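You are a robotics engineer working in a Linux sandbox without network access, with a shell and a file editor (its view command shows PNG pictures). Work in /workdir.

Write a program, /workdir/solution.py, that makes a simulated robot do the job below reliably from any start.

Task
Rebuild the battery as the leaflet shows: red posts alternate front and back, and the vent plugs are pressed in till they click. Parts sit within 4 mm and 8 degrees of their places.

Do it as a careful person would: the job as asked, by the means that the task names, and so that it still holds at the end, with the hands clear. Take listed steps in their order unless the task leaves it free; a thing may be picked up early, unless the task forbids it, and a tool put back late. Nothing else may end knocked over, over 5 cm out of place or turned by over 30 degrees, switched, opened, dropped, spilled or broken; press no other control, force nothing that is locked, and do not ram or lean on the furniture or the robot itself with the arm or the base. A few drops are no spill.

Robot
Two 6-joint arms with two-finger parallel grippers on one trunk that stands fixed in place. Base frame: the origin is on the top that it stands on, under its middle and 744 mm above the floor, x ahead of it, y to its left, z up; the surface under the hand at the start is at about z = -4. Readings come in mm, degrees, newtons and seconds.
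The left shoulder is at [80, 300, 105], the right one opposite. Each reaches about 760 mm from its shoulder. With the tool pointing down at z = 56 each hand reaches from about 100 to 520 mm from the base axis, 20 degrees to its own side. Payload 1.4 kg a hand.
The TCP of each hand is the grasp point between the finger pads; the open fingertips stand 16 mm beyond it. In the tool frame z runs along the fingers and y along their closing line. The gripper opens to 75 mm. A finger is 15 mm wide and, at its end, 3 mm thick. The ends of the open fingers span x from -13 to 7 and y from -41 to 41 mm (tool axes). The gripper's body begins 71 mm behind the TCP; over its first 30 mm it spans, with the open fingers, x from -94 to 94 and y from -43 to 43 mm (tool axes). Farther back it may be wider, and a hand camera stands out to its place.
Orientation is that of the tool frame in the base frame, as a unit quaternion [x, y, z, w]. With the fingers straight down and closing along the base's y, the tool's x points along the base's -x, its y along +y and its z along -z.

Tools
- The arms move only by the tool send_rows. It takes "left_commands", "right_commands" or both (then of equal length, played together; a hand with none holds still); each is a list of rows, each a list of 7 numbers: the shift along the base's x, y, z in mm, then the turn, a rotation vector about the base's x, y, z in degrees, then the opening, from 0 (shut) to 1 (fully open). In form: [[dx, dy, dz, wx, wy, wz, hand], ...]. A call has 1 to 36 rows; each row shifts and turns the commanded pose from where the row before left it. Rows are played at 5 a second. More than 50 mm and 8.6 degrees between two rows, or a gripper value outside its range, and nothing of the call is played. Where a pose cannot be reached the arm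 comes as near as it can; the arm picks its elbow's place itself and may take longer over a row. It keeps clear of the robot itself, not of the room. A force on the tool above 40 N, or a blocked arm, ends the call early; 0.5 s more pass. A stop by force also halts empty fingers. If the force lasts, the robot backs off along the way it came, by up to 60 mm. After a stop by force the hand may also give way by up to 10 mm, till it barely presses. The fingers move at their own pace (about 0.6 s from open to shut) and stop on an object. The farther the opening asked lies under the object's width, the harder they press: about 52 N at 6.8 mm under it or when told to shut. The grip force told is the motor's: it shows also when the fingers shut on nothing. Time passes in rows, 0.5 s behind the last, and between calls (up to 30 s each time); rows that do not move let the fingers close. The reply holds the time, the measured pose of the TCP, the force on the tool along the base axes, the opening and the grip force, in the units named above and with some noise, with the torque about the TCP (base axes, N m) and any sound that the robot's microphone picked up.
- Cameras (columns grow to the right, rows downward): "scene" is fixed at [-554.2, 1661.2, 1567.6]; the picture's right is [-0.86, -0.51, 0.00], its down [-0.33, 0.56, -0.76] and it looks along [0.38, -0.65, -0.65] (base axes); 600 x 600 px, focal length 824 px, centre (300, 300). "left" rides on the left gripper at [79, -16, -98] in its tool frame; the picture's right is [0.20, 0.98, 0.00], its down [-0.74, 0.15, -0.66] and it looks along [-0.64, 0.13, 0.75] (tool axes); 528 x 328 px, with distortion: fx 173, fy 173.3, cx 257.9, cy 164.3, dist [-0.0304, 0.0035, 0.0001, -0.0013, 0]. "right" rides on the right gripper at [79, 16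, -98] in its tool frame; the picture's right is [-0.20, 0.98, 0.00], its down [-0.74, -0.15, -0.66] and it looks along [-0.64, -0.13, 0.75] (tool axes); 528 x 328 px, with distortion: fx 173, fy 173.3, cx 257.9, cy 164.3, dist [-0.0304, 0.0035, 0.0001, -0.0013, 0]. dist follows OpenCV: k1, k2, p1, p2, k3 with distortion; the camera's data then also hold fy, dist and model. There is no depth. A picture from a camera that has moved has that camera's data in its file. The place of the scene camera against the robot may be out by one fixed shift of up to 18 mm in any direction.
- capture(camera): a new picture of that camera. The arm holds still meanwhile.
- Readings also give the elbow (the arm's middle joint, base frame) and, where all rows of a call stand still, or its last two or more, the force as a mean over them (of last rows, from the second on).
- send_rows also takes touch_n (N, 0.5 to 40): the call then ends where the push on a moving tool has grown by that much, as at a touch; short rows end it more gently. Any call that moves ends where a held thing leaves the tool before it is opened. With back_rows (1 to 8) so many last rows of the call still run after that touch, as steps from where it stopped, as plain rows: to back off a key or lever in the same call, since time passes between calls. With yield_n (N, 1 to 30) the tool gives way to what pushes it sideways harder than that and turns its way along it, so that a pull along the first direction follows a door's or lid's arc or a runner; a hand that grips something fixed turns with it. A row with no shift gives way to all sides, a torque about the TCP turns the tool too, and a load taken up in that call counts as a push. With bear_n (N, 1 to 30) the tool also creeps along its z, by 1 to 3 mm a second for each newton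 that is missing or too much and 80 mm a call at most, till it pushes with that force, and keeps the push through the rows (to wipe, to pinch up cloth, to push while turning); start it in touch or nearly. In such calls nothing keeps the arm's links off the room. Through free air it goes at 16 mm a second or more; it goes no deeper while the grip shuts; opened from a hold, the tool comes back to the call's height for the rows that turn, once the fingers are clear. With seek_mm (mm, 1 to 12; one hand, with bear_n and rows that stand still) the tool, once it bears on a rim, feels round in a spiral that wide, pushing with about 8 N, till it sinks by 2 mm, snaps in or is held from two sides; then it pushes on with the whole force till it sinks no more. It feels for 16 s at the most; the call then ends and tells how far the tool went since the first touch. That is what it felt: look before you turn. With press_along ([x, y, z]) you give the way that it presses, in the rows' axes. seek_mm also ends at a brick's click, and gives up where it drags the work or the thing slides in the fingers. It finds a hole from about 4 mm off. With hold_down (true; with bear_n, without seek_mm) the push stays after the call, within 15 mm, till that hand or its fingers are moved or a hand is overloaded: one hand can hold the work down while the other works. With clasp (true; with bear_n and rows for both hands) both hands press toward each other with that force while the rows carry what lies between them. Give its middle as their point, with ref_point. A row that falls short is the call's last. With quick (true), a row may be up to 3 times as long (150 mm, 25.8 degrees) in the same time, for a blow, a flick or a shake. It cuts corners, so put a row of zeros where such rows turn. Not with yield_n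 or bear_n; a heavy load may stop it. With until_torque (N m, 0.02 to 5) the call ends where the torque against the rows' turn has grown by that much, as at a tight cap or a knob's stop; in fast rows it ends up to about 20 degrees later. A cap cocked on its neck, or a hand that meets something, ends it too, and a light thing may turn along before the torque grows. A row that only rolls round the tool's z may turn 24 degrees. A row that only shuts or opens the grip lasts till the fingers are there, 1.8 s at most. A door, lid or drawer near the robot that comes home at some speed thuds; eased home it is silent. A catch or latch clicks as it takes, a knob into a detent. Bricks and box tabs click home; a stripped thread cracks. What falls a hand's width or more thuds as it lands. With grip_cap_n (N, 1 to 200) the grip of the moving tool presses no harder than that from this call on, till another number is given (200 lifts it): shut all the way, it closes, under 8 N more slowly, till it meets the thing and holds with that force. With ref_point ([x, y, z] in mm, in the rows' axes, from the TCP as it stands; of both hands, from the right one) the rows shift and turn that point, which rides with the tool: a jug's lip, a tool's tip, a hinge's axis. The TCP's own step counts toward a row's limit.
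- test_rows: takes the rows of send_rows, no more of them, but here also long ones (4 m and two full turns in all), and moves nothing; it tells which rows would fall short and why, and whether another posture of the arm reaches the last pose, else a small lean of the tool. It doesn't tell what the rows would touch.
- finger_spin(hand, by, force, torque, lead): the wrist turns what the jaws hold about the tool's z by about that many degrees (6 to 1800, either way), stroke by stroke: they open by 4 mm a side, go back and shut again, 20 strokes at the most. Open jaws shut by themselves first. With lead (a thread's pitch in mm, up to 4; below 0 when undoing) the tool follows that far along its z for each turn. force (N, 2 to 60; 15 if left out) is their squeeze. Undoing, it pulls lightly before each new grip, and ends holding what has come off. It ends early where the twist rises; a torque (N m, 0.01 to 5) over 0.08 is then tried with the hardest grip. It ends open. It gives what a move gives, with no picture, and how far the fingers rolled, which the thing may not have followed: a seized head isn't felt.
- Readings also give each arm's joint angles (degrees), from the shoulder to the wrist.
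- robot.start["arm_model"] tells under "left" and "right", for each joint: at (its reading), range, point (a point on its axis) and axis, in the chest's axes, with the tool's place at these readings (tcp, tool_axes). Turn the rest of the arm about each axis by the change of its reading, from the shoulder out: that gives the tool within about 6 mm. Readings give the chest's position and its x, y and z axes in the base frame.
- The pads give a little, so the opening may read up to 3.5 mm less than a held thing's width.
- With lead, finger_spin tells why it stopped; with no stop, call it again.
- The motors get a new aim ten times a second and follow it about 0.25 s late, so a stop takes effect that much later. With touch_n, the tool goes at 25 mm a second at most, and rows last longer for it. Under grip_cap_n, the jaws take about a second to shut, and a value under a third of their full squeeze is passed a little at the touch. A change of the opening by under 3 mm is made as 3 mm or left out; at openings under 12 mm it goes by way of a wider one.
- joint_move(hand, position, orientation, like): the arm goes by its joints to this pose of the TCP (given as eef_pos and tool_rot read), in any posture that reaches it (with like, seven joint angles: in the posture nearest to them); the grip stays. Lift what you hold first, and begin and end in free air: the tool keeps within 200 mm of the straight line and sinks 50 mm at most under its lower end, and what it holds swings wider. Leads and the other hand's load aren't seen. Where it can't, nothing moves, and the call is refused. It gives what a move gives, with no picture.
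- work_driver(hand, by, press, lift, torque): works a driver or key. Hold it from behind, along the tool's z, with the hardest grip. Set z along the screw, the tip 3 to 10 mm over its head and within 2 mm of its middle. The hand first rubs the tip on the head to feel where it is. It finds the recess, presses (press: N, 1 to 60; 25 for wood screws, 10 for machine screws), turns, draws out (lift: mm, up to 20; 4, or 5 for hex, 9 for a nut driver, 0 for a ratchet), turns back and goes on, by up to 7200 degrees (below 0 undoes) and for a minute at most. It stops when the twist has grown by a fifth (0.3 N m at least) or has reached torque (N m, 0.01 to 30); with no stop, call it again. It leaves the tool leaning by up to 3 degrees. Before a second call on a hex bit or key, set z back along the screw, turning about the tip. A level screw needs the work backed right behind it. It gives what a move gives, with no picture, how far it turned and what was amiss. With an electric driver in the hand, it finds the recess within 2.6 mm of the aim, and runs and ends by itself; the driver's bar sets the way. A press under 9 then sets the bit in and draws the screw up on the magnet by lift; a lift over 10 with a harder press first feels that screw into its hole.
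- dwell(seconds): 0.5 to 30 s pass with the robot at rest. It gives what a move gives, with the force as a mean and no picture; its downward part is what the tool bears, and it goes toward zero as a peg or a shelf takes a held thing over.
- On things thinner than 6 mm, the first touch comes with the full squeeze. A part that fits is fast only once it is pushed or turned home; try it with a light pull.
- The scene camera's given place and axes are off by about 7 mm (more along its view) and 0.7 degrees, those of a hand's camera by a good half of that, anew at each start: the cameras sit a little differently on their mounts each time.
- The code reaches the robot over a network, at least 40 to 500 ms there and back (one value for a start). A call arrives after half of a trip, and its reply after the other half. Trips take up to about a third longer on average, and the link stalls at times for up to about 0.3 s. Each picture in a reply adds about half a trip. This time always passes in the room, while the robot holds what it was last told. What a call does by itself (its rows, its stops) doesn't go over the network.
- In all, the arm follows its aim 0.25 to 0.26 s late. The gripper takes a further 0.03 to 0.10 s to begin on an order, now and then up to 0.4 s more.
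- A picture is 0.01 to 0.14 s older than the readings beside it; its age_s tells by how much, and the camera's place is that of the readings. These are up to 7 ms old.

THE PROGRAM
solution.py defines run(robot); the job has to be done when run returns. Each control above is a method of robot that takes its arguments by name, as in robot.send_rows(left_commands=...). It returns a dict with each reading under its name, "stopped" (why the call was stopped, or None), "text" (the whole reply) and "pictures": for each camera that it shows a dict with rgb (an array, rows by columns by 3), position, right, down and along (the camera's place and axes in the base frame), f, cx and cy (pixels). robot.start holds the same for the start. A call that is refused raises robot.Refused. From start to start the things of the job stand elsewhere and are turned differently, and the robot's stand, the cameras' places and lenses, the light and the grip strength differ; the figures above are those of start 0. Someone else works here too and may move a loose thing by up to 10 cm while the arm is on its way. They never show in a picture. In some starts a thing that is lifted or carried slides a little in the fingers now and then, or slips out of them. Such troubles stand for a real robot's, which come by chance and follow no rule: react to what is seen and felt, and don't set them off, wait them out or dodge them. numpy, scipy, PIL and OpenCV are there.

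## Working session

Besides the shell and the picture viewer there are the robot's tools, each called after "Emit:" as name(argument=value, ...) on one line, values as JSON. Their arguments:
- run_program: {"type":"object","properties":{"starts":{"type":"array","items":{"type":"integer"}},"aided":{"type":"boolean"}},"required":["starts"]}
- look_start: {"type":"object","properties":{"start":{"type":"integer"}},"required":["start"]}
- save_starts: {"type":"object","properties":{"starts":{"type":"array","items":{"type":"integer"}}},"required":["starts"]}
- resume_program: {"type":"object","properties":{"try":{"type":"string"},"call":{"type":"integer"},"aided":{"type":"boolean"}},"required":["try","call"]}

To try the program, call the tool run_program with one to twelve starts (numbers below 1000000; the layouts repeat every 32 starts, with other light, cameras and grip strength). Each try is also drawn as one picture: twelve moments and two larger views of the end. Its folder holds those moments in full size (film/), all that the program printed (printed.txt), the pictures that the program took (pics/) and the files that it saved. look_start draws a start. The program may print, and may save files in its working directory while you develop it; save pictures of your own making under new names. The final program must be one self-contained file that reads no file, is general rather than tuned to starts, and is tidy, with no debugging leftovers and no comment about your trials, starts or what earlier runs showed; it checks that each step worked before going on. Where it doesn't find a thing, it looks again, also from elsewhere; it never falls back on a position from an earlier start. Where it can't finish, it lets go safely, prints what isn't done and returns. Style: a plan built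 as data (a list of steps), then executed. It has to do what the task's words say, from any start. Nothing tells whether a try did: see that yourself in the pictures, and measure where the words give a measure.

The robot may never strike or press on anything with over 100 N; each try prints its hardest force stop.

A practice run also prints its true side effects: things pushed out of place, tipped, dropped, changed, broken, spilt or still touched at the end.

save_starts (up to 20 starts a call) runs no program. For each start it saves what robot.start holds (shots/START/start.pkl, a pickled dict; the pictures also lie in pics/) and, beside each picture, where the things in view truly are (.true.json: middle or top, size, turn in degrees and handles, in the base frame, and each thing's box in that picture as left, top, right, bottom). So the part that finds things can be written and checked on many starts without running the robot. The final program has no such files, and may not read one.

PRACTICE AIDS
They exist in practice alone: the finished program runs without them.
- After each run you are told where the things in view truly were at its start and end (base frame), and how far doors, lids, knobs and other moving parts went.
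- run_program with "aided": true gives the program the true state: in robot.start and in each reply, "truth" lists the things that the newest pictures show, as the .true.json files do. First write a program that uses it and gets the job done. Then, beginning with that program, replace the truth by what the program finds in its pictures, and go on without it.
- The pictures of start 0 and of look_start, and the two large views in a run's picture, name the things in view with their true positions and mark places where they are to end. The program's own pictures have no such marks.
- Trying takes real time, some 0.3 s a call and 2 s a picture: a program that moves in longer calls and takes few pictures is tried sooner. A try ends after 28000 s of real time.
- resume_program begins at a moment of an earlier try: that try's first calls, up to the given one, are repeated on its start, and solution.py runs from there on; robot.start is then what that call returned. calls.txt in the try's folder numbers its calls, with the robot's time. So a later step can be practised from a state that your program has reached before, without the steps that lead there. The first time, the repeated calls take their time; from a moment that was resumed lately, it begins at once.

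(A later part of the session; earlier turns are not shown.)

```bash
cd /workdir/dev; cat src/g_world.py src/h_plan.py src/i_steps.py
```

```text
class World:
    """What is on the bench: the known things and the distance to everything else."""

    FAR = 72.0

    def __init__(self, things, heights):
        self.things, self.heights = things, heights
        cell, back = Votes.CELL, round(self.FAR / Votes.CELL)
        flat = [cv2.distanceTransform(np.uint8(heights < cell * max(level, 1)), cv2.DIST_L2, 5) for level in range(125)]
        squares = [np.int16(np.minimum(np.maximum(cell * each - 1.5, 0.0), self.FAR) ** 2) for each in flat]
        self.field = np.zeros((len(flat),) + heights.shape, np.uint8)
        for level, nearest in enumerate(squares):
            for down in range(1, min(level, back) + 1):
                nearest = np.minimum(nearest, squares[level - down] + round(cell * down) ** 2)
            self.field[level] = np.sqrt(nearest)

    def distance(self, points):
        cubes = np.round((points - np.append(AREA[0], 0.0)) / Votes.CELL).astype(int)
        return self.field.ravel()[np.clip(cubes, 0, np.array(self.field.shape[::-1]) - 1) @ self.field.strides[::-1]]

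    def room(self, points, wanted, without=()):
        """For each set of points (n x m x 3): the least by which they have more room than wanted (up to 10 mm)."""
        room = np.minimum(np.minimum(self.distance(points) - wanted, 4.0 * (points[..., 2] - wanted)), 10.0).min(1)
        low, high = (points - wanted[:, None]).min(1), (points + wanted[:, None]).max(1)
        for thing in self.things:
            shape = thing.shape
            near = np.flatnonzero((norm(np.clip(thing.place, low, high) - thing.place) < shape.radius + room) & (room > -5.0))
            if len(near) and thing not in without:
                local = apply(inv(thing.pose), points[near])
                boxed = norm(local - np.clip(local, shape.low, shape.high))
                which, point = np.nonzero(boxed - wanted < room[near, None])
                if len(which):
                    distance = np.maximum(shape.distance(local[which, point]), np.where(boxed > 0, boxed, -9.0)[which, point])
                    np.minimum.at(room, near[which], distance - wanted[point])
        return room


def lattice(low, high, spacing):
    """Points on the surface of a box."""
    steps = [np.linspace(a, b, int(np.ceil(abs(b - a) / spacing)) + 1) for a, b in zip(low, high)]
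    points = np.stack(np.meshgrid(*steps), -1).reshape(-1, 3)
    return points[(np.isclose(points, low) | np.isclose(points, high)).any(1)]


def gripper_hull(opening):
    """Points on the gripper in tool axes, each with the room that it needs (n x 4)."""
    pieces = []
    for z in (14.0, 10.0, 5.0, 0.0, -7.0, -15.0, -24.0, -34.0, -44.0, -54.0):
        back, front, thickness = (np.interp(-z, -FINGER[:, 0], FINGER[:, k]) for k in (1, 2, 3))
        ring = lattice((back, opening / 2, z), (front, opening / 2 + thickness, z), 8.0 - 0.25 * z)
        pieces += [(ring * [1, side, 1], 1.8 - 0.07 * z) for side in (-1, 1)]
    pieces += [(lattice((-87, -34, -76), (0, 34, -76), 18.0), 16.0), (lattice((-82, -10, -98), (-82, 10, -98), 20.0), 20.0),
               (lattice((-44, 0, -150), (-44, 0, -110), 20.0), 36.0), (lattice((0, 0, -120), (60, 0, -120), 20.0), 22.0),
               (lattice((86, -17, -110), (86, 17, -110), 20.0), 27.0)]
    return np.vstack([np.column_stack([points, np.full(len(points), room)]) for points, room in pieces])


# --------------------------------------------------------------------------------------------------
# Choosing grips and routes
# --------------------------------------------------------------------------------------------------


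@dataclass(eq=False)
class Grip:
    """A way to hold a part: the tool's pose in the part's axes, and the opening before and in the hold."""
    tool: np.ndarray
    opening: float
    width: float
    cost: float


def pinches(point, closings, tilts, depths, width, spare, cost=0.0):
    """Grips at a point of a part. The fingers close along level lines of these headings, lean by these
    tilts from the part's top and reach so deep beyond the point; the first depth is the best."""
    return [Grip(pose(turn(2, closing + flip - 90.0) @ turn(1, tilt) @ TOOL_DOWN, point) @ shift(z=depth - FINGER[0, 0]),
                 width + spare, width, cost + 1.5 * rank)
            for closing in closings for flip in (0.0, 180.0) for tilt in tilts for rank, depth in enumerate(depths)]


def fan(widest, step):
    return np.arange(-widest, min(widest + 1.0, 180.0), step)


def pack_grips():
    grips = pinches((0, 0, 6), [0], fan(60, 10), (8, 3), 23.0, 16.0)
    grips += pinches((0, 0, -22), [0], fan(180, 20), (8,), 23.0, 16.0, 2.0)
    grips += pinches((0, 0, 36), [90], fan(130, 10), (8,), 59.0, 14.0, 4.0)
    grips += pinches((0, 0, 46), [90], fan(150, 10), (8,), 59.0, 12.0, 7.0)
    for side in (-1, 1):
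        grips += pinches((0, 22 * side, 6), [0], fan(120, 15), (8,), 23.0, 16.0, 1.5)
    return grips


def lid_grips():
    grips = pinches((0, 0, 7), [0], fan(45, 15), (3.5, 1), 46.0, 8.0)
    for x in CELLS[2:4]:
        grips += pinches((x, 0, 7), [60, 75, 90, 105, 120], fan(45, 15), (3.5, 1), 17.0, 14.0, 2.0)
    return grips


def link_grips():
    grips = pinches((0, 0, 0), [0], fan(180, 15), (4, 1.5, -1), 45.0, 9.0)
    for side in (-1, 1):
        for top in (0, 180):
            grips += pinches((side * PITCH / 2, 0, 0), [60, 90, 120], top + fan(30, 15), (4, 1.5, -1), 16.0, 10.0, 1.0)
    return grips


def unhindered(shape, grips):
    """The grips in which the part itself is not in the gripper's way."""
    hulls = {width: gripper_hull(width + 1.0) for width in {grip.width for grip in grips}}
    return [grip for grip in grips for hull in [hulls[grip.width]]
            if (shape.distance(apply(grip.tool, hull[:, :3])) > np.maximum(hull[:, 3] - 6.0, 0.0)).all()]


ROUND = np.arange(0.0, 180.0, 22.5)
GRIPS = {
    PACK: unhindered(PACK, pack_grips()),
    LINK: unhindered(LINK, link_grips()),
    LID: unhindered(LID, lid_grips()),
    PLUG: pinches((0, 0, 4.2), ROUND, fan(180, 15), (4.5, 2, -0.5), 17.8, 9.0),
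    COVER: pinches((0, 0, 3), ROUND, fan(180, 15), (7, 4, 0), 17.8, 10.0),
}
ANY_TURN = pose(turn(2, np.arange(0.0, 360.0, 22.5)))
SYMMETRIES = {PACK: ANY_TURN[:1], LID: ANY_TURN[::8], PLUG: ANY_TURN, COVER: ANY_TURN,
              LINK: np.vstack([ANY_TURN[::8], ANY_TURN[::8] @ pose(turn(0, 180.0))])}
LIFT = 35.0


def arm_room(world, arm, joints, hull, without=()):
    """The room that the arm and the hull (points in tool axes, and the room they need) have to spare."""
    points = apply(arm.tool_at(joints), hull[:, :3])
    balls = arm.calibration.links(joints)
    own = np.concatenate([balls[:, :7:2], np.broadcast_to(arm_base(arm.hand), balls[:, :1].shape)], 1)
    outer = np.flatnonzero(hull[:, 3] > 10.0)[::2]
    room = (norm(points[:, outer, None] - own[:, None]).min(2) - hull[outer, 3]).min(1) - 45.0
    points = np.concatenate([points, balls[:, 10:]], 1)
    wanted = np.append(hull[:, 3], np.full(balls.shape[1] - 10, LINK_RADIUS))
    beside = (norm(points[..., :2] - arm_base(arm.hand)[:2] * [1, -1]) - wanted).min(1) - 70.0
    return np.minimum(world.room(points, wanted, without), np.minimum(room, beside))


def posture_costs(arm, tools, rises):
    """How awkward it is to hold the tool so and to raise it by so much; infinite where that can't be done."""
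    margin = np.minimum(joint_margin(arm.joints_for(tools)), joint_margin(arm.joints_for(lifted(tools, rises))))
    tilt = angle_between(tools[..., :3, 2], -UP)
    return np.where((margin > 2.0) & (tilt < 76.0) & (np.abs(tools[..., 2, 1]) < 0.5),
                    (tilt / 25.0) ** 2 + 0.25 * np.maximum(8.0 - margin, 0.0), np.inf)


def crowding_costs(world, arm, tools, openings, rises, without):
    """How tight it is for the gripper at these poses and on its way up from them; infinite where it would touch."""
    costs = np.zeros(len(tools))
    for opening in set(openings):
        which = np.flatnonzero(np.equal(openings, opening))
        _, first, same = np.unique(np.round(tools[which].reshape(-1, 16), 2) + 0.0, True, True, axis=0)
        room, hull = np.full(len(first), 10.0), gripper_hull(opening)
        for share in (0.0, 0.4, 1.0):
            free = np.flatnonzero(room >= 0.0)
            if len(free):
                joints = arm.joints_for(lifted(tools, share * rises)[which[first[free]]])
                room[free] = np.minimum(room[free], arm_room(world, arm, joints, hull, without))
        costs[which] = np.where(room < 0.0, np.inf, 4.0 / (1.0 + np.abs(room)))[same.ravel()]
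    return costs


@dataclass
class Move:
    """One part taken from where it is to a goal, in one grip."""
    cost: float
    arm: Arm
    grip: Grip
    goal: np.ndarray


class Planner:
    """Finds the moves that are open for one thing."""

    def __init__(self, world, arms, thing, ignored=(), shunned=()):
        self.world, self.thing, self.without = world, thing, (thing, *ignored)
        grips = np.array(GRIPS[thing.shape])
        tools = thing.pose @ np.array([grip.tool for grip in grips])
        self.starts = []
        for arm in arms:
            costs = posture_costs(arm, tools, LIFT) + [grip.cost for grip in grips]
            for hand, tool in shunned:
                steps = difference(tools, tool)
                costs += 8.0 * (hand == arm.hand) * ramp(-norm(steps[:, 3:]) - norm(steps[:, :3]), -50.0, -5.0)
            able = np.flatnonzero(np.isfinite(costs))
            costs[able] += crowding_costs(world, arm, tools[able], [grip.opening for grip in grips[able]], LIFT, self.without)
            able = np.flatnonzero(np.isfinite(costs))
            if len(able):
                self.starts.append((arm, grips[able], costs[able]))

    def moves(self, goals, entry, weight, checks):
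        """The best move to each of these poses, best first. The part enters its goal over the last entry mm."""
        found = []
        for arm, grips, start_costs in self.starts:
            tools = goals[:, None] @ np.array([grip.tool for grip in grips])
            short = release_height(self.thing.shape, inv(goals)[:, None] @ tools, entry)
            tools, rises = lifted(tools, short), np.maximum(entry + 14.0 - short, 25.0)
            costs = start_costs + weight * posture_costs(arm, tools, rises) + np.where(short < 42.0, 0.05 * short, np.inf)
            goal, grip = np.nonzero(np.isfinite(costs) & (np.argsort(np.argsort(costs, 1), 1) < checks))
            costs = costs[goal, grip] + crowding_costs(self.world, arm, tools[goal, grip],
                                                       [each.width + 5.0 for each in grips[grip]], rises[goal, grip], self.without)
            for k in set(goal[np.isfinite(costs)]):
                best = np.argmin(np.where(goal == k, costs, np.inf))
                found.append(Move(costs[best], arm, grips[grip[best]], goals[k]))
        return sorted(found, key=lambda move: move.cost)


def release_height(shape, grips, entry):
    """How far above its seat a part is let go: the fingers don't fit into a cell beside a pack."""
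    tips = apply(grips, [(x, 0.0, FINGER[0, 0]) for x in FINGER[0, 1:3]])[..., 2].min(-1)
    return np.maximum(PACK_DEPTH + 2.5 - tips, 0.0) * (shape is PACK and entry > 0)


def free_spots(world, thing, near, count):
    """Places on the bare bench with room around them, the nearest to a point first."""
    spots = np.mgrid[130:480:20, -520:640:20, 9:10].reshape(3, -1).T.astype(float)
    room = world.distance(spots * [1, 1, 0]).astype(float)
    for other in world.things:
        if other is not thing:
            local = apply(inv(other.pose), spots)
            room = np.minimum(room, norm(local - np.clip(local, other.shape.low, other.shape.high)))
    need = min(norm(thing.shape.high[:2]) + 18.0, world.FAR)
    costs, chosen = np.where(room >= need, norm(spots - near) - 4.0 * room, np.inf), []
    while len(chosen) < count and np.isfinite(costs.min()):
        chosen.append(spots[np.argmin(costs)] * [1, 1, 0])
        costs[norm(spots - chosen[-1]) < 70.0] = np.inf
    return np.array(chosen).reshape(-1, 3)


def resting_poses(shape, spots):
    """Poses in which a part can be put down on these spots."""
    rests = STANDING + {PACK: ON_FACE, LID: (), LINK: ANY_WAY_UP[1:2] + ON_SIDE}.get(shape, ANY_WAY_UP[1:3])
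    turns = turn(2, np.arange(0.0, 360.0, 30.0))
    return np.array([pose(each @ rest, spot - UP * (shape.skin[:, :3] @ rest[2]).min())
                     for spot in spots for rest in rests for each in turns]).reshape(-1, 4, 4)


def next_move(world, arms, thing, seat, entry, shunned):
    """The move that takes the thing to its seat, or else to a spot where it can be gripped anew.

    Returns the move (or None) and whether it ends in the seat."""
    planner, seats = Planner(world, arms, thing, shunned=shunned), seat @ SYMMETRIES[thing.shape]
    checks = 300 // len(seats)
    direct = planner.moves(seats, entry, 2.0, checks)
    best, total, final = (direct[0], direct[0].cost, True) if direct else (None, np.inf, False)
    if total > 20.0:
        stops = planner.moves(resting_poses(thing.shape, free_spots(world, thing, 0.7 * seat[:3, 3] + 0.3 * thing.place, 9)), 0.0, 1.0, 6)
        stops.sort(key=lambda move: move.cost - 8.0 * move.goal[2, 2])
        for move in stops[:24:2]:
            if move.cost + 10.0 < total:
                onward = Planner(world, arms, Thing(thing.shape, move.goal), [thing]).moves(seats, entry, 2.0, checks // 3)
                cost = move.cost + (onward[0].cost if onward else 60.0 + 0.05 * norm(move.goal[:3, 3] - seat[:3, 3]))
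                if cost < total:
                    best, total, final = move, cost, False
    return best, final


def route(world, arm, end, hull, without=()):
    """A path from where the arm is to these joint readings, raised as far as it takes to keep clear."""
    hull = hull + [0.0, 0.0, 0.0, 10.0]

    def leg(*stops):
        path = np.vstack([joint_line(a, b, 16.0) for a, b in zip(stops, stops[1:])])
        return len(path) + 0.15 * np.sum((10.0 - arm_room(world, arm, path, hull, without)) ** 2), list(stops)

    def raised(joints, height):
        higher = arm.joints_for(lifted(arm.tool_at(joints), height))
        return joints if np.isnan(higher).any() else np.clip(higher, JOINT_LOW + 1.0, JOINT_HIGH - 1.0)

    def climb(joints, share):
        options = (raised(joints, height) for height in (0.0, 45.0, 100.0))
        return [leg(joints, via, via + share * (HIGH - via) * [0, 1, 1, 1, 1, 0]) for via in options]

    best = (np.inf, None)
    for share in (0.0, 0.3, 0.6, 1.0):
        descents = climb(end, share)
        for up, first in climb(arm.aim, share):
            for down, last in descents:
                if up + down + len(joint_line(first[-1], last[-1], 16.0)) < best[0]:
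                    best = min(best, (up + down + leg(first[-1], last[-1])[0], first + last[::-1]), key=lambda each: each[0])
    stops = best[1]
    return np.vstack([joint_line(a, b) for a, b in zip(stops, stops[1:]) if norm(a - b) > 0.2] + [end])


# --------------------------------------------------------------------------------------------------
# The plan
# --------------------------------------------------------------------------------------------------


@dataclass(eq=False)
class Step:
    """One part to fit: its seat in the case's axes, how deep it enters there, and whether it must click."""
    name: str
    shape: Shape
    seat: np.ndarray
    entry: float
    clicks: bool = False


def build_plan():
    """The leaflet's steps. Cell 1 is at the plus end and has its red post in front."""
    plan = [Step(f"plate pack of cell {k + 1}", PACK, pose(turn(2, 180.0 * (k + 1)), (x, 0.0, -PACK_DEPTH)), 85.0)
            for k, x in enumerate(CELLS)]
    plan.append(Step("lid", LID, shift(z=2.0), 26.0))
    plan += [Step(f"link of cells {k + 1} and {k + 2}", LINK, shift(x + PITCH / 2, POST_OFFSET * (-1) ** k, 9.5), 21.5)
             for k, x in enumerate(CELLS[:-1])]
    plan += [Step(f"vent plug of cell {k + 1}", PLUG, shift(x, 0.0, 15.3), 9.2, True) for k, x in enumerate(CELLS)]
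    plan.append(Step("plus terminal cover", COVER, shift(CELLS[0], -POST_OFFSET, 14.5), 21.5))
    return plan
```

```bash
cd /workdir/dev; for f in x1.py surv.py harness.py dl.py sn.py q3.py q6.py q7.py; do echo "#### $f"; cat $f; done; ls; ls ../runs
```

```text
#### x1.py

PARK = np.array([75.0, 0.0, 80.0, 80.0, 0.0, 0.0])
def run(robot):
    robot=Logged(robot); arms=[Arm(robot,h) for h in SIDE]; d='/workdir/runs/009_start16'
    Ps,err,G=pickle.load(open(d+'/cal.pkl','rb'))
    for a in arms: a.calibration.errors=err[a.hand]
    th=[Thing(BYNAME[n],p,sc) for n,p,sc in pickle.load(open(d+'/things.pkl','rb'))]; th[0].pose[2,3]=90
    W=World(th,np.load(d+'/H.npy')); case=th[0]; loose=th[1:]; base=case; base_seat=np.eye(4)
    def look(arm):
        v=View(arm.hand,robot.capture(camera=arm.hand)['pictures'][arm.hand],arm.calibration,arm.load)
        if v.light is None: v.light=arm.light
        arm.light=v.light; mask_robot(v,arm.tool_at(v.joints),arm.width,np.vstack([a.calibration.links(a.joints) for a in arms])); return v
    def tr(t):
        c=[x for x in robot.truth if norm(apply(inv(G),[x['centre']])[0]-t.place)<14] if robot.truth else []
        for x in c: trace('   truth',x['name'],apply(inv(G@case.pose),[x['centre']])[0],x['yaw'],x['tilt'],'mine',apply(inv(case.pose),[t.place])[0])
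    park=lambda a: PARK*[SIDE[a.hand],1,1,1,1,1]
    play_together({a:np.vstack([joint_line(a.aim,HIGH),joint_line(HIGH,park(a))]) for a in arms}); cur=None
    for st in build_plan():
        seat=case.pose@st.seat; t=sorted([t for t in loose if t.shape is st.shape],key=lambda t:norm(t.place-case.place))[0]; loose.remove(t)
        if t.shape in (PLUG,COVER): t.pose=pose(place=t.place)
        if t.shape is LINK: t.pose=pose(turn(2,heading(t.pose[:3,0])),t.place)
        others=[o for o in th if o is not t]; fin=False
        while not fin:
            m,fin=next_move(W,arms,t,seat,st.entry,()); arm=m.arm; entry=st.entry*fin
            trace('==',st.name,arm.hand,m.grip.width,m.cost,fin)
            if cur is not None and cur is not arm: cur.play(route(W,cur,park(cur),gripper_hull(cur.opening)))
            cur=arm; arm.opening=m.grip.opening
            arm.play(route(W,arm,arm.joints_for(lifted(t.pose@m.grip.tool,LIFT)),gripper_hull(arm.opening)))
            v=look(arm); f=fit(t,[v],[3,3,1,1.5,1.5,4],others); trace(' look',f.score,difference(f.pose,t.pose)); snap('look',v,[f]); tr(f)
            if t.shape in (PLUG,COVER): f.pose=pose(place=f.place)
            t.pose=f.pose; g=t.pose@m.grip.tool
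            arm.settle(lifted(g,18),1.2); arm.creep(g,6); trace(' at grasp',difference(arm.tool,g))
            arm.grip(0); trace(' width',arm.width,difference(arm.tool,g),robot.last[arm.hand+'_grip_force'])
            held=inv(arm.tool)@t.pose; arm.held=held; arm.load={PACK:.5,LID:.1}.get(t.shape,0); arm.play(arm.line(lifted(g,LIFT),12))
            trace(' lifted',arm.aim-arm.joints,robot.last[arm.hand+'_wrist_force'],robot.last[arm.hand+'_wrist_torque'])
            hull=np.vstack([gripper_hull(m.grip.width),np.column_stack([apply(held,lattice(t.shape.low,t.shape.high,25)),[3]*len(lattice(t.shape.low,t.shape.high,25))])])
            goal=m.goal
            arm.play(route(W,arm,arm.joints_for(lifted(goal@inv(held),entry+16)),hull,[t]))
            for k in range(2):
                v=look(arm); T=arm.tool_at(v.joints); sp=np.kron(np.eye(2),T[:3,:3])@np.diag([1.5,1.5,1.5,1.5,2,2])*(1,.6)[k]
                bare=copy(v); bare.clear=v.clear|1; f=search(Thing(t.shape,T@held),[bare],sp,[Thing(gripper_shape(arm.width),T)]); trace(' held',f.score,difference(inv(T)@f.pose,held)); held=inv(T)@f.pose; tr(f); b=base
                if fin:
                    b=fit(base,[v],[2.5,2.5,1.5,.7,.7,1],[f]+[o for o in others if o is not base]); trace(' base',b.score,difference(b.pose,base.pose)); goal=b.pose@inv(base_seat)@inv(case.pose)@m.goal
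                snap('hover',bare,[f,b]); trace(' offset',difference(f.pose,lifted(goal,entry)))
                arm.settle(lifted(goal@inv(held),entry+9),(2,.9)[k])
            g=goal@inv(held); short=release_height(t.shape,inv(held),entry)
            if entry-short>12:
              for o in ((0,0),(0,2.5),(0,-2.5),(2,0),(-2,0),(0,4.5),(0,-4.5)):
                g=goal@shift(*o)@inv(held)
                if any(o): arm.settle(lifted(g,entry+9),1.5)
                arm.creep(lifted(g,entry-8),3); e=difference(arm.tool@held,arm.target@held); trace(' entered',o,e)
                if e[2]<3 and norm(e[:2])<4: break
            arm.creep(lifted(g,short-1),8 if t.shape is PACK else 3); trace(' down',short,difference(arm.tool,arm.target),robot.last[arm.hand+'_wrist_force'])
            if st.clicks or t.shape is COVER:
                q=arm.aim
                for F in (6,12,18,24,30):
                    ok=arm.play([q+arm.leaning(q,-F*UP,held[:3,3])*s for s in (.9,1,1)]); trace(' press',F,difference(arm.tool,g),robot.last[arm.hand+'_wrist_force'],arm.clicked)
                    if arm.clicked or not ok: break
                if ok: arm.play(joint_line(arm.aim,q,15))
            arm.grip(m.grip.width+5); arm.bias*=0; arm.play(arm.line(lifted(g,max(entry+14,short+25)),12)); arm.regain_command()
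            t.pose=goal; v=look(arm); f=fit(t,[v],[1.5,1.5,3,1.5,1.5,1.5],others); trace(' after',f.score,difference(f.pose,goal)); tr(f); snap('after',v,[f]); t.pose=m.goal
            if t.shape is LID and fin: base,base_seat=t,inv(case.pose)@m.goal
    cur.play(route(W,cur,park(cur),gripper_hull(cur.opening)))
#### surv.py
SURVEY = np.array([[yaw, -25, 95, 86, 25, -110] for yaw in np.linspace(68, -90, 8)]
                  + [[yaw, 15, 55, 84, 25, -110] for yaw in np.linspace(-68, 48, 6)]
                  + [[25, 5, 75, 86, 0, -65], [-5, 12, 70, 80, -12, -25], [-32, 0, 80, 86, 12, 15], [15, 5, 76, 86, 8, 55]]
                  + [[yaw, 15, 55, 84, -25, 110] for yaw in np.linspace(68, -48, 6)]
                  + [[yaw, -25, 95, 86, -25, 110] for yaw in np.linspace(-68, 90, 8)], float)
def go(arms,q):
    ends={a:q+np.array([16*SIDE[a.hand],0,0,0,0,0]) for a in arms}
    ps={a:joint_line(a.aim,ends[a],42) for a in arms}; n=max(map(len,ps.values()))+1
    return play_together({a:np.vstack([p,np.tile(p[-1],(n-len(p),1))]) for a,p in ps.items()})
def survey(robot,arms):
    vs=[]; go(arms,np.array([0,0,70,80,0,0.]))
    for q in SURVEY:
        r=go(arms,q)
        if r['stopped']: print('STOP',r['stopped'])
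        for a in arms: vs.append(View(a.hand,robot.capture(camera=a.hand)['pictures'][a.hand],a.calibration,0.))
    return vs
#### harness.py


import pickle, time, os, sys
np.set_printoptions(precision=1, suppress=True, linewidth=220, floatmode='fixed')
NAME={PACK:'pack',LID:'lid',LINK:'link',PLUG:'plug',COVER:'cover',CASE:'case'}; BYNAME={v:k for k,v in NAME.items()}
LOG=[None]
def trace(*a):
    L=LOG[0]
    with open('trace.txt','a') as f: print('%d/%d t%.0f'%(L.n,L.pics,L.clock),*[('%.2f'%x if isinstance(x,float) else x) for x in a],file=f)
class Logged:
    def __init__(s, robot):
        s.r=robot; s.start=robot.start; s.Refused=robot.Refused; s.f=open('log.pkl','wb'); s.n=0; s.pics=0; s.put('start',{},robot.start); s.clock=0; LOG[0]=s; s.truth=[]
    def put(s,name,kw,r):
        r=dict(r); r['pictures']={c:{k:v for k,v in p.items() if k!='rgb'} for c,p in r.get('pictures',{}).items()}
        pickle.dump((name,kw,r),s.f); s.f.flush()
    def __getattr__(s,name):
        def call(**kw):
            r=getattr(s.r,name)(**kw); s.n+=1; s.pics+=name=='capture'; s.put(name,kw,r); s.clock=r.get('clock',s.clock); s.last=r; s.truth=r.get('truth') or s.truth
            for line in r.get('text','').splitlines():
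                if any(w in line.lower() for w in ('sound','heard','click','thud','short','microph')): trace('TEXT',line[:200])
            return r
        return call
def snap(tag,view,things):
    L=LOG[0]
    with open('snaps.pkl','ab') as f: pickle.dump((tag,L.pics,view.pose,view.focal,view.centre,view.distortion,np.packbits(view.clear),[(NAME[t.shape],t.pose,t.score) for t in things]),f)
#### dl.py
import os; os.environ['OPENBLAS_NUM_THREADS']='1'
import glob,pickle,json,re,time,sys,os
for _f in sorted(glob.glob('/workdir/dev/src/*.py')): exec(compile(open(_f).read(),_f,'exec'))
from mont import mont
np.set_printoptions(precision=2,suppress=True,linewidth=220)
def startof(d):
    s=int(re.search(r'start(\d+)',d).group(1)); return pickle.load(open(f'/workdir/shots/{s}/start.pkl','rb'))
def loadp(d):
    st=startof(d); cal={h:Calibration(h,st) for h in SIDE}; out=[]
    for f in sorted(glob.glob(d+'/pics/*.png'),key=lambda f:int(f.split('/')[-1].split('_')[0])):
        h=f[:-4].split('_')[-1]
        if h=='scene': continue
        p=json.load(open(f[:-3]+'json')); p['rgb']=cv2.imread(f)[...,::-1].copy()
        v=View(h,p,cal[h],0.); v.file=f; out.append(v)
    return out,cal
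def truth(d):
    s=int(re.search(r'start(\d+)',d).group(1))%32; return json.load(open(f'/workdir/shots/{s}/pics/000_scene.true.json'))['things']
def loadc(d):
    vs,cal=loadp(d); Ps,err,P=pickle.load(open(d+'/cal.pkl','rb'))
    for h in SIDE: cal[h].errors=err[h]
    for v in vs: v.pose=cal[v.hand].true_tool(v.joints)@cal[v.hand].mount
    for v,p in zip(vs,Ps): v.pose=p
    return vs,cal
def crop(rgb,x0,y0,x1,y1,s,gamma=1.0,grid=10,pts=None):
    im=cv2.resize((255*(rgb[y0:y1,x0:x1,::-1]/255.)**gamma).astype(np.uint8),None,fx=s,fy=s,interpolation=cv2.INTER_CUBIC)
    if grid:
        for x in range(-(-x0//grid)*grid,x1,grid):
            X=int((x-x0+.5)*s); cv2.putText(im,str(x),(X-10,10),0,.35,(0,255,255))
            for y in range(-(-y0//grid)*grid,y1,grid):
                Y=int((y-y0+.5)*s); cv2.circle(im,(X,Y),1,(0,255,255),-1)
                if x-x0<grid: cv2.putText(im,str(y),(0,Y+4),0,.35,(0,255,255))
    if pts is not None:
        for p in pts: cv2.circle(im,(int((p[0]-x0+.5)*s*4-2),int((p[1]-y0+.5)*s*4-2)),4,(255,0,255),-1,cv2.LINE_AA,2)
    return im
def tri(obs):
    A=np.zeros((3,3));b=np.zeros(3)
    for o,r in obs: P=np.eye(3)-np.outer(r,r);A+=P;b+=P@o
    X=np.linalg.solve(A,b); return X,np.array([norm(np.cross(X-o,r)) for o,r in obs])
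def overlay(v,things,size=330,focus=None,pad=12,g=.7):
    pts=[]
    for t in things:
        P=apply(t.pose,t.shape.outline(apply(inv(t.pose),[v.pose[:3,3]])[0])[0]); pts.append(v.project(P[in_sight(v,P,things)]))
    if focus is False: return crop(v.rgb,0,0,528,328,size/528,g,0,np.vstack(pts+[np.zeros((0,2))]))
    f=v.project(apply(things[0].pose,things[0].shape.skin[:,:3])); c=(f.min(0)+f.max(0))/2; r=min(160,int((f.max(0)-f.min(0)).max()/2+pad))
    x0=int(np.clip(c[0]-r,0,528-2*r));y0=int(np.clip(c[1]-r,0,328-2*r))
    return crop(v.rgb,x0,y0,x0+2*r,y0+2*r,size/(2*r),g,0,np.vstack(pts))
def readlog(d):
    f=open(d+'/log.pkl','rb'); out=[]
    while True:
        try: out.append(pickle.load(f))
        except Exception: return out
def told(h,r): return pose(Rotation.from_quat(r[h+'_tool_rot']).as_matrix(),r[h+'_eef_pos'])
def jr(h,r):
    j,s=r[h+'_joint angles'],SIDE[h]; return np.array([-s*j[0],j[1],j[3],j[4],s*(j[5]-90),s*j[6]])
def loadrun(d,most=9999):
    L=readlog(d); st=L[0][2]; cal={h:Calibration(h,st) for h in SIDE}; out=[]; last=dict(st)
    fs=sorted(glob.glob(d+'/pics/*.png'),key=lambda f:int(f.split('/')[-1].split('_')[0])); fs=[f for f in fs if '/000_' not in f]
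    for n,kw,r in L[1:]:
        if n!='capture': last.update(r); continue
        if len(out)>=most: break
        h=kw['camera']; f=fs.pop(0); assert h in f
        p=dict(r['pictures'][h]); p['rgb']=cv2.imread(f)[...,::-1].copy()
        v=View(h,p,cal[h],0.); v.opening=last[h+'_grip_width']; v.file=f; v.all={k:inverse(k,told(k,last)) for k in SIDE}
        if v.light is None: v.light=[o for o in out if o.hand==h][-1].light
        out.append(v)
    return out,cal
def masks(vs,cal):
    for v in vs: mask_robot(v,v.pose@inv(cal[v.hand].mount),v.opening,np.vstack([cal[h].links(v.all[h]) for h in SIDE]))
SHAPES={'lead plate pack':PACK,'battery lid':LID,'lead link':LINK,'vent plug':PLUG,'plus terminal cover':COVER}
NAME={PACK:'pack',LID:'lid',LINK:'link',PLUG:'plug',COVER:'cover',CASE:'case'}
def alltruth(d):
    out={}
    for t in truth(d)+[t for n,kw,r in readlog(d)[:98] for t in r.get('truth',[])]:
        if t['name'] in SHAPES: out[tuple(np.round(np.array(t['centre'])/1))]=t
    res=[]
    for t in out.values():
        if not any(norm(np.subtract(t['centre'],o['centre']))<3 for o in res): res.append(t)
    return res
def ds(d):
    """calibrated survey of a run"""
    if isinstance(d,int): d=DS[d]
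    vs,cal=loadrun(d,64)
    if not os.path.exists(d+'/cal.pkl'):
        masks(vs,cal); t0=time.time(); calibrate(vs,cal); masks(vs,cal); dt=time.time()-t0; A=[];B=[]
        tr=alltruth(d); z0=min(t['foot_top_z'][0] for t in tr if t['tilt']==0)
        for t in tr:
            if t['tilt']>0: continue
            T=pose(turn(2,t['yaw']+180),np.add(t['centre'],[0,0,-z0])); w=near(vs,T[:3,3],12)
            f=fit(Thing(SHAPES[t['name']],T),w,[14,8,2,1,1,3]); f=fit(f,w,[3,3,3,1,1,3])
            if f.score>.6: A.append(f.place);B.append(T[:3,3])
        A=np.array(A);B=np.array(B); a,b=(A-A.mean(0))*[1,1,0],(B-B.mean(0))*[1,1,0]; R=turn(2,np.degrees(np.arctan2(np.cross(a,b)[:,2].sum(),(a*b).sum()))); G=pose(R,(B.mean(0)-R@A.mean(0))*[1,1,0])
        print(d,'%.0fs'%dt,len(adjust.debug[1]),len(tr),len(A),'rms',np.sqrt(((apply(G,A)-B)**2).mean(0)),'G',difference(G,np.eye(4))[[0,1,5]],'zero',cal['left'].errors[9:12].round(1),cal['right'].errors[9:12].round(1),flush=True)
        pickle.dump(([v.pose for v in vs],{h:cal[h].errors for h in SIDE},shift(z=z0)@G),open(d+'/cal.pkl','wb'))
    Ps,err,G=pickle.load(open(d+'/cal.pkl','rb'))
    for h in SIDE: cal[h].errors=err[h]
    for v,p in zip(vs,Ps): v.pose=p
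    masks(vs,cal)
    return vs,cal,G
def near(vs,p,n):
    ok=[v for v in vs if in_sight(v,np.array([p]),[])[0]]
    return sorted(ok,key=lambda v:norm(v.pose[:3,3]-p))[:n]
DS={s:f'/workdir/runs/011_start{s}' for s in (0,1,3,5,7,11,13,17,19,20,22,31)}; DS[16]='/workdir/runs/009_start16'
BYNAME={v:k for k,v in NAME.items()}
def things_of(s): return [Thing(BYNAME[n],p,sc) for n,p,sc in pickle.load(open(DS[s]+'/things.pkl','rb'))]
def ortho(vs,z=6,area=((-60,-700),(720,800)),cell=1.6,things=()):
    area=np.array(area,float); x,y=np.meshgrid(np.arange(area[1,0],area[0,0],-cell),np.arange(area[1,1],area[0,1],-cell),indexing='ij'); P=np.stack([x,y,0*x+z],-1).astype(np.float32)
    acc=np.zeros(P.shape,np.float32); W=np.zeros(x.shape,np.float32)
    for v in vs:
        px=v.project(P).astype(np.float32); w=cv2.remap(v.clear,px,None,0)*(250/norm(P-v.pose[:3,3]))**14
        acc+=cv2.remap(v.rgb,px,None,1)*w[...,None]; W+=w
    im=np.ascontiguousarray((255*(acc/(W[...,None]+1e-30)/255)**.8).astype(np.uint8)[...,::-1])
    for t in things:
        p=((area[1]-t.place[:2])/cell)[::-1].astype(int); cv2.circle(im,tuple(p.tolist()),int(min(t.shape.radius,40)/cell)+3,(255,0,255),1)
    return im
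def snaps(d):
    f=open(d+'/snaps.pkl','rb'); out=[]
    while True:
        try: tag,n,P,fo,c,di,cl,th=pickle.load(f)
        except EOFError: return out
        out.append((tag,n,P,[Thing(BYNAME[a],b,s) for a,b,s in th]))
#### sn.py
from dl import *
d=glob.glob('/workdir/runs/'+sys.argv[1])[0]; lo,hi=int(sys.argv[2]),int(sys.argv[3]); full=len(sys.argv)>4
f=open(d+'/snaps.pkl','rb'); ims=[];lab=[]
fs=sorted(glob.glob(d+'/pics/*.png'),key=lambda f:int(f.split('/')[-1].split('_')[0])); fs=[f for f in fs if '/000_' not in f]
while True:
    try: tag,n,P,fo,c,di,cl,th=pickle.load(f)
    except EOFError: break
    if not lo<=n<=hi: continue
    v=View.__new__(View); v.pose,v.focal,v.centre,v.distortion=P,fo,c,di; v.rgb=cv2.imread(fs[n-1])[...,::-1].copy(); v.clear=np.unpackbits(cl).reshape(328,528)
    T=[Thing(BYNAME[a],b,s) for a,b,s in th]
    ims.append(overlay(v,T,600,False) if full else overlay(v,T,300,pad=22)); lab.append('%d %s '%(n,tag)+' '.join('%.2f'%t.score for t in T[:2]))
mont(ims,'/workdir/view/a.png',3 if full else 6,1,lab)
#### q3.py
from dl import *
for s in map(int,sys.argv[1:]):
  vs,cal,G=ds(s); tr=alltruth(DS[s])
  t=time.time(); V=Votes(vs,AREA,126); known=[]; o=''
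  for sh,k in KINDS.items():
    if sh is PLUG: V=None; V=Votes(vs,AREA,126,known)
    c=find_parts(V,vs,sh,k.count,known); known+=c[:k.count]; out=[]
    for f in c:
        d,tl=min([(norm(apply(G,[f.place])[0]-t['centre']),t['tilt']) for t in tr if SHAPES[t['name']] is sh]+[(999,0)]); ti=angle_between(f.pose[:3,2],UP)
        out.append('%s%.2f/%.2f%s%s'%('*' if d<12 else '',f.score,f.lk,'' if d<2.5 or d>12 else ' d%.0f'%d,' t%.0f/%.0f'%(ti,tl) if (abs(ti-tl)>6 or tl>6)and d<12 else ''))
    if sh in (LINK,) or len(c)<k.count or c[k.count-1].score<.56: o+='\n  '+k.name+' '+' '.join(out[:k.count])+' || '+' '.join(out[k.count:])
  print('==',s,'%.0fs'%(time.time()-t),o,flush=True)
  pickle.dump([(NAME[t.shape],t.pose,t.score) for t in known],open(DS[s]+'/things.pkl','wb'))
#### q6.py
from dl import *
ims=[]
for s in map(int,sys.argv[1:]):
  vs,cal,G=ds(s); known=things_of(s); V=Votes(vs,AREA,150,known); H=obstacle_heights(V); np.save(DS[s]+'/H.npy',H)
  im=cv2.applyColorMap((np.sqrt(np.minimum(H,300)/300)*255).astype(np.uint8),cv2.COLORMAP_JET)
  for t in known: cv2.circle(im,((t.place[:2]-AREA[0])/3).astype(int).tolist(),int(min(t.shape.radius,40)/3),(255,255,255),1)
  ims.append(im.transpose(1,0,2)[::-1,::-1].copy())
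mont(ims,'/workdir/view/a.png',3,1,sys.argv[1:])
#### q7.py
from dl import *
class FR:
    def __init__(s,d): s.start=readlog(d)[0][2]
for s in map(int,sys.argv[1:]):
  Ps,err,G=pickle.load(open(DS[s]+'/cal.pkl','rb')); r=FR(DS[s]); arms=[Arm(r,h) for h in SIDE]
  for a in arms: a.calibration.errors=err[a.hand]
  th=[t for t in things_of(s) if t.score>.45]; t0=time.time(); W=World(th,np.load(DS[s]+'/H.npy')); case=th[0]; loose=th[1:]; o='== %d %.1f\n'%(s,time.time()-t0)
  for t in loose:
    if t.shape in (PLUG,COVER):
        z=t.pose[:3,2]; x=unit(np.cross(UP,z)); t.pose=pose(np.column_stack([x,np.cross(z,x),z]),t.place)
  for st in build_plan():
    seat=case.pose@st.seat; c=sorted([t for t in loose if t.shape is st.shape],key=lambda t:norm(t.place-case.place)+500*(t.pose[2,2]<.9))
    if not c: o+=' none'; continue
    t=c[0]; loose.remove(t); t0=time.time(); o+=' %s(%d)'%(NAME[t.shape][:2],angle_between(t.pose[:3,2],UP))
    for k in range(4):
        m,fin=next_move(W,arms,t,seat,st.entry,())
        if m is None: o+='FAIL%s'%t.place.round(); t.pose=seat; break
        o+='%s%d:%d>%d/%.0f'%(m.arm.hand[0],m.grip.width,angle_between((t.pose@m.grip.tool)[:3,2],-UP),angle_between((m.goal@m.grip.tool)[:3,2],-UP),m.cost); t.pose=m.goal
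        if fin: break
        o+='+'
    if time.time()-t0>2: o+='[%.0fs]'%(time.time()-t0)
  print(o,flush=True)
ba0.py
cov.py
dims.py
dims2.py
dl.py
e1.py
e2.py
e3.py
e4.py
e5.py
e6.py
e7.py
exlib.py
fit0.py
harness.py
k1.py
k10.py
k11.py
k2.py
k3.py
k4.py
k5.py
k6.py
k7.py
k8.py
k9.py
kin.py
kin0.py
listall.py
mont.py
o1
o2
par.py
q1.py
q10.py
q2.py
q3.py
q4.py
q5.py
q6.py
q7.py
q8.py
q9.py
sn.py
src
surv.py
surv0.py
t1.py
t2.py
t3.py
t4.py
t5.py
vis0.py
x1.py
002_start1
004_start20
005_start20
006_start2
006_start20
006_start29
007_start22
008_start22
009_start16
010_start16
011_start0
011_start1
011_start11
011_start13
011_start17
011_start19
011_start20
011_start22
011_start3
011_start31
011_start5
011_start7
012_start16
013_start16
```

View /workdir/start0/pics/000_scene.png

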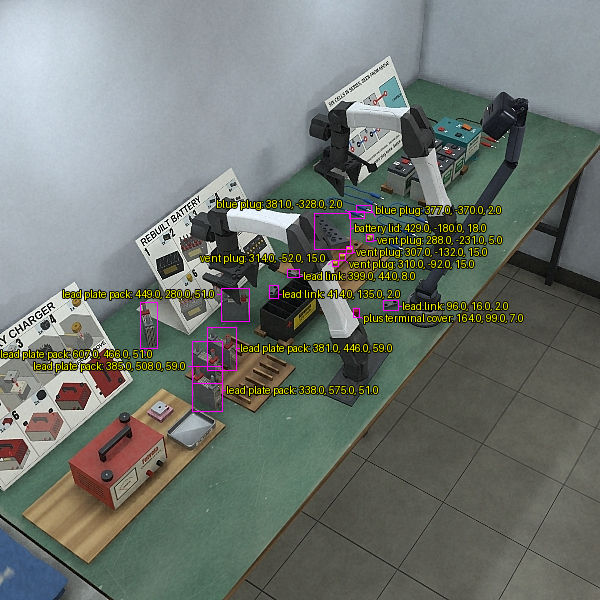

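```bash
cd /workdir/runs/013_start16; ls; tail -60 trace.txt | cut -c1-200; cat /workdir/shots/5/pics/000_scene.true.json | head -c 2500
```

```text
calls.txt
film
film.png
log.pkl
pics
printed.txt
snaps.pkl
solution.py
trace.txt
242/46 t517  offset [ 0.3 -3.6  9.1 -1.1  0.1 -0.8]
243/46 t520    settle [-0.2  1.7 -0.1  0.5 -0.4  0.2] [ 0.2 -0.4  0.5 -0.7  0.1 -0.0]
244/47 t520  held 0.66 [-0.1 -0.0 -0.0  0.4 -0.1 -0.2]
244/47 t520    truth lead link [ 3.4 25.3 46.0] -82.00 2 mine [ 2.3 24.7 45.8]
244/47 t520  base 0.83 [-0.0 -0.3  5.6  0.0  0.2  0.1]
244/47 t520  offset [-0.0 -2.0  9.3 -0.9  0.2  0.0]
245/47 t522    settle [ 0.2  2.4  0.2  0.7 -0.5  0.2] [ 0.2 -0.4  0.5 -0.9  0.2 -0.1]
246/47 t524    settle [-1.0 -0.2  0.2  0.0 -0.1  0.2] [ 0.1 -0.3  0.3 -0.1 -0.0  0.1]
247/47 t527    settle [-0.2  0.6  0.0 -0.1 -0.2  0.1] [ 0.2 -0.0  0.0 -0.1 -0.2 -0.1]
248/47 t530  entered (0, 0) [ 0.3  0.1  0.2 -0.1  0.2  0.2]
249/47 t532  down 0.00 [-0.7  0.8  1.8  0.0  0.2  0.1] [-0.6, 0.1, 0.1]
252/48 t535  after 0.64 [-0.1 -0.1 -0.4  0.0 -0.6  0.5]
252/48 t535    truth lead link [ 0.3 24.7 16.0] -82.00 0 mine [ 0.4 24.9 14.6]
252/48 t535 == link of cells 4 and 5 right 45.00 3.80 True
254/49 t540  look 0.79 [ 0.5 -0.8 -0.5  0.2 -0.2 -0.2]
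254/49 t540    truth lead link [120.4 159.2 -84.0] 15.00 0 mine [121.1 159.8 -84.7]
255/49 t542    settle [ -3.9  -3.4 -10.3  -0.8   1.6   0.4] [-0.2  1.0  0.8 -0.0 -0.1  0.6]
256/49 t545    settle [-3.9 -3.9 -9.3 -1.2  1.5  0.2] [-0.1  1.0  0.7  0.2 -0.5  0.3]
257/49 t547    settle [-4.1 -4.3 -9.0 -1.4  1.4  0.2] [-0.0  0.9  0.8  0.1 -0.8  0.3]
258/49 t549  at grasp [ 6.9  7.0 25.3  2.4 -2.7 -0.1]
259/49 t551  width 6.20 [ 6.6  7.7 11.8  2.7 -2.1 -0.7] 52.00
260/49 t552  lifted [ 0.1 -0.3 -2.0  1.0 -1.9  0.7] [-3.8, -1.5, 2.0] [0.42, 0.28, -0.13]
262/50 t557  held 0.31 [-5.0 -1.1 -3.3  0.8 -5.8 -2.8]
262/50 t557  base 0.82 [-0.6 -0.2  5.9 -0.1  0.2  0.0]
262/50 t557  offset [ 8.4 -1.5  0.8 -2.3 -4.1  3.1]
263/50 t560    settle [-7.8 -0.5  6.5  0.9  1.7 -0.2] [-0.2 -0.6 -0.4  1.9  1.7  0.1]
264/50 t562    settle [-7.8 -0.4  5.8  0.5  1.1 -0.0] [ 0.2 -0.8 -0.2  1.6  1.0 -0.2]
265/50 t564 TEXT right hand out of reach, approached as far as the arm can: row 3 (row 3: joint 4 at its end (1 is at the shoulder); short by 5.0 mm and 2.0 degrees)
265/50 t564    settle [-7.5 -0.6  5.7  0.5  1.1  0.1] [ 0.2 -0.7 -0.2  1.6  1.0 -0.0]
266/51 t564  held 0.37 [-0.8 -0.0  0.3  0.9  1.6 -0.3]
266/51 t564  base 0.83 [-1.8 -0.9  5.7 -0.0  0.6 -0.2]
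266/51 t564  offset [10.1  0.5  2.9 -1.4  0.2  0.5]
267/51 t566    settle [-7.8 -1.0  7.1  0.2  1.2 -0.1] [ 0.2 -0.7 -0.6  2.1  0.9 -0.2]
268/51 t569    settle [-5.6 -1.1  6.0 -0.1  1.0  0.2] [ 0.2 -0.3 -0.9  2.0  0.5 -0.0]
269/51 t571    settle [-2.1 -1.2  3.8 -0.2  0.3  0.2] [ 0.1 -0.1 -0.7  1.1 -0.0  0.1]
270/51 t574  entered (0, 0) [ 1.4  1.1 10.7  1.3 -1.7 -0.1]
271/51 t576    settle [ 1.9  1.0  0.3  0.1 -0.4  0.3] [ 0.1  0.2 -0.4 -0.2 -0.1  0.2]
272/51 t578    settle [ 1.6  0.6  0.2  0.2 -0.5  0.2] [-0.0 -0.1 -0.1 -0.4 -0.1  0.2]
273/51 t581    settle [ 1.7  0.5  0.1  0.2 -0.6  0.1] [-0.0 -0.2  0.0 -0.5 -0.2  0.1]
274/51 t584  entered (0, 2.5) [ 1.5  1.5 11.8  1.1 -1.8  0.1]
275/51 t586    settle [ 2.3 -0.2  1.2  0.2 -0.5 -0.3] [-0.3 -0.1 -0.3 -0.2 -0.1 -0.0]
276/51 t588    settle [ 2.2  0.4  1.1  0.2 -0.6 -0.2] [-0.1 -0.1 -0.3 -0.3 -0.2 -0.1]
277/51 t590    settle [ 1.6 -0.6  1.1  0.0 -0.4 -0.2] [-0.2 -0.1 -0.3 -0.0 -0.2 -0.0]
278/51 t593  entered (0, -2.5) [ 1.1  0.9 11.6  1.0 -1.2 -0.1]
279/51 t596    settle [ 1.9  1.9 -0.1  0.0 -0.7  0.2] [ 0.3  0.1 -0.2 -0.5 -0.4 -0.2]
280/51 t598    settle [ 1.6  0.8  0.3  0.1 -0.6  0.2] [ 0.1 -0.1 -0.1 -0.4 -0.3  0.1]
281/51 t600    settle [ 1.2  0.1  0.2  0.0 -0.5 -0.3] [-0.0 -0.2  0.0 -0.3 -0.3 -0.3]
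282/51 t603  entered (2, 0) [ 2.8  2.3 10.7  1.1 -1.9  0.3]
283/51 t605    settle [ 0.6 -1.6  0.9 -0.1 -0.3 -0.2] [-0.2 -0.2  0.0  0.1 -0.3  0.0]
284/51 t608    settle [ 1.4 -1.4  1.0 -0.2 -0.3 -0.2] [-0.2  0.0 -0.3  0.2 -0.4  0.0]
285/51 t610    settle [ 1.7  0.8 -0.2 -0.1 -0.5 -0.0] [ 0.1  0.1 -0.2 -0.3 -0.4 -0.2]
286/51 t613  entered (-2, 0) [ 3.8  1.8 11.0  1.1 -1.8 -0.1]
287/51 t615    settle [-0.1 -0.1  0.3  0.0 -0.0 -0.0] [-0.0 -0.1  0.0  0.0 -0.0 -0.0]
288/51 t618  entered (0, 4.5) [ 5.2  2.5 11.3  1.0 -2.1 -0.1]
289/51 t620    settle [ 2.5  1.2  0.9  0.2 -0.7  0.3] [ 0.1  0.0 -0.4 -0.4 -0.2  0.2]
290/51 t623    settle [ 2.7  0.3  0.1  0.1 -0.7 -0.2] [-0.1 -0.1 -0.1 -0.5 -0.3 -0.1]
291/51 t625    settle [ 0.8  0.2  0.0  0.1 -0.5 -0.2] [ 0.0 -0.3  0.2 -0.4 -0.2 -0.2]
292/51 t628  entered (0, -4.5) [ 4.3  2.7  9.6  0.9 -1.8  0.1]
293/51 t631  down 0.00 [ 8.1  3.9 19.0  1.9 -4.0  0.1] [0.8, 1.5, 8.7]
296/52 t634  after 0.23 [ 2.1 -0.0  2.3 -0.0  0.1  0.4]
{"time_s": 0.0, "things": [{"name": "lead plate pack", "centre": [477.0, 402.0, 47.0], "size": [24.0, 76.0, 110.0], "yaw": -21.0, "tilt": 0, "foot_top_z": [-8.0, 102.0], "box": [106, 347, 149, 388]}, {"name": "lead plate pack", "centre": [307.0, 228.0, 47.0], "size": [24.0, 76.0, 110.0], "yaw": 107.0, "tilt": 0, "foot_top_z": [-8.0, 102.0], "box": [224, 373, 239, 390]}, {"name": "lead plate pack", "centre": [395.0, 178.0, 47.0], "size": [24.0, 76.0, 110.0], "yaw": 110.0, "tilt": 0, "foot_top_z": [-8.0, 102.0], "box": [223, 320, 236, 330]}, {"name": "lead plate pack", "centre": [426.0, 290.0, 4.0], "size": [24.0, 76.0, 110.0], "yaw": 9.0, "tilt": 90, "foot_top_z": [-8.0, 16.0], "box": [159, 341, 217, 391]}, {"name": "lead plate pack", "centre": [100.0, 47.0, 47.0], "size": [24.0, 76.0, 110.0], "yaw": -78.0, "tilt":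 0, "foot_top_z": [-8.0, 102.0], "box": [354, 369, 391, 417]}, {"name": "lead plate pack", "centre": [228.0, 336.0, 55.0], "size": [24.0, 76.0, 110.0], "yaw": -175.0, "tilt": 0, "foot_top_z": [0.0, 110.0], "box": [204, 404, 241, 454]}, {"name": "battery lid", "centre": [456.0, -170.0, 18.0], "size": [186.0, 93.0, 24.0], "yaw": -79.0, "tilt": 0, "foot_top_z": [6.0, 30.0], "box": [297, 216, 375, 284]}, {"name": "lead link", "centre": [183.0, -79.0, -2.0], "size": [45.0, 16.0, 11.0], "yaw": 134.0, "tilt": 0, "foot_top_z": [-8.0, 3.0], "box": [383, 336, 391, 356]}, {"name": "lead link", "centre": [386.0, 87.0, -2.0], "size": [45.0, 16.0, 11.0], "yaw": 110.0, "tilt": 0, "foot_top_z": [-8.0, 3.0], "box": [266, 319, 278, 336]}, {"name": "lead link", "centre": [192.0, -242.0, -2.0], "size": [45.0, 16.0, 11.0], "yaw": -105.0, "tilt": 0, "foot_top_z": [-8.0, 3.0], "box": [427, 299, 445, 312]}, {"name": "lead link", "centre": [354.0, -332.0, 2.0], "size": [45.0, 16.0, 11.0], "yaw": 102.0, "tilt": 11, "foot_top_z": [-8.0, 12.0], "box": [407, 238, 421, 251]}, {"name": "lead link", "centre": [260.0, -47.0, -2.0], "size": [45.0, 16.0, 11.0], "yaw": -162.0, "tilt": 0, "foot_top_z": [-8.0, 3.0], "box": [345, 324, 362, 339]}, {"name": "plus terminal cover", "centre": [304.0, -353.0, 1.0], "size": [18.0, 18.0, 22.0], "yaw": -179.0, "tilt": 88, "foot_top_z": [-11.0, 13.0], "box": [429, 247, 441, 258]}, {"name": "vent plug", "centre": [299.0, -80.0, 7.0], "size": [18.0, 18.0, 21.0], "yaw": -82.0, "tilt": 90, "foot_top_z": [-6.0, 19.0], "box": [348, 307, 358, 316]}, {"name": "vent plug", "centre": [352.0, -129.0, 11.0], "size": [18.0, 18.0, 21.0], "yaw": 101.0, "tilt":
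```

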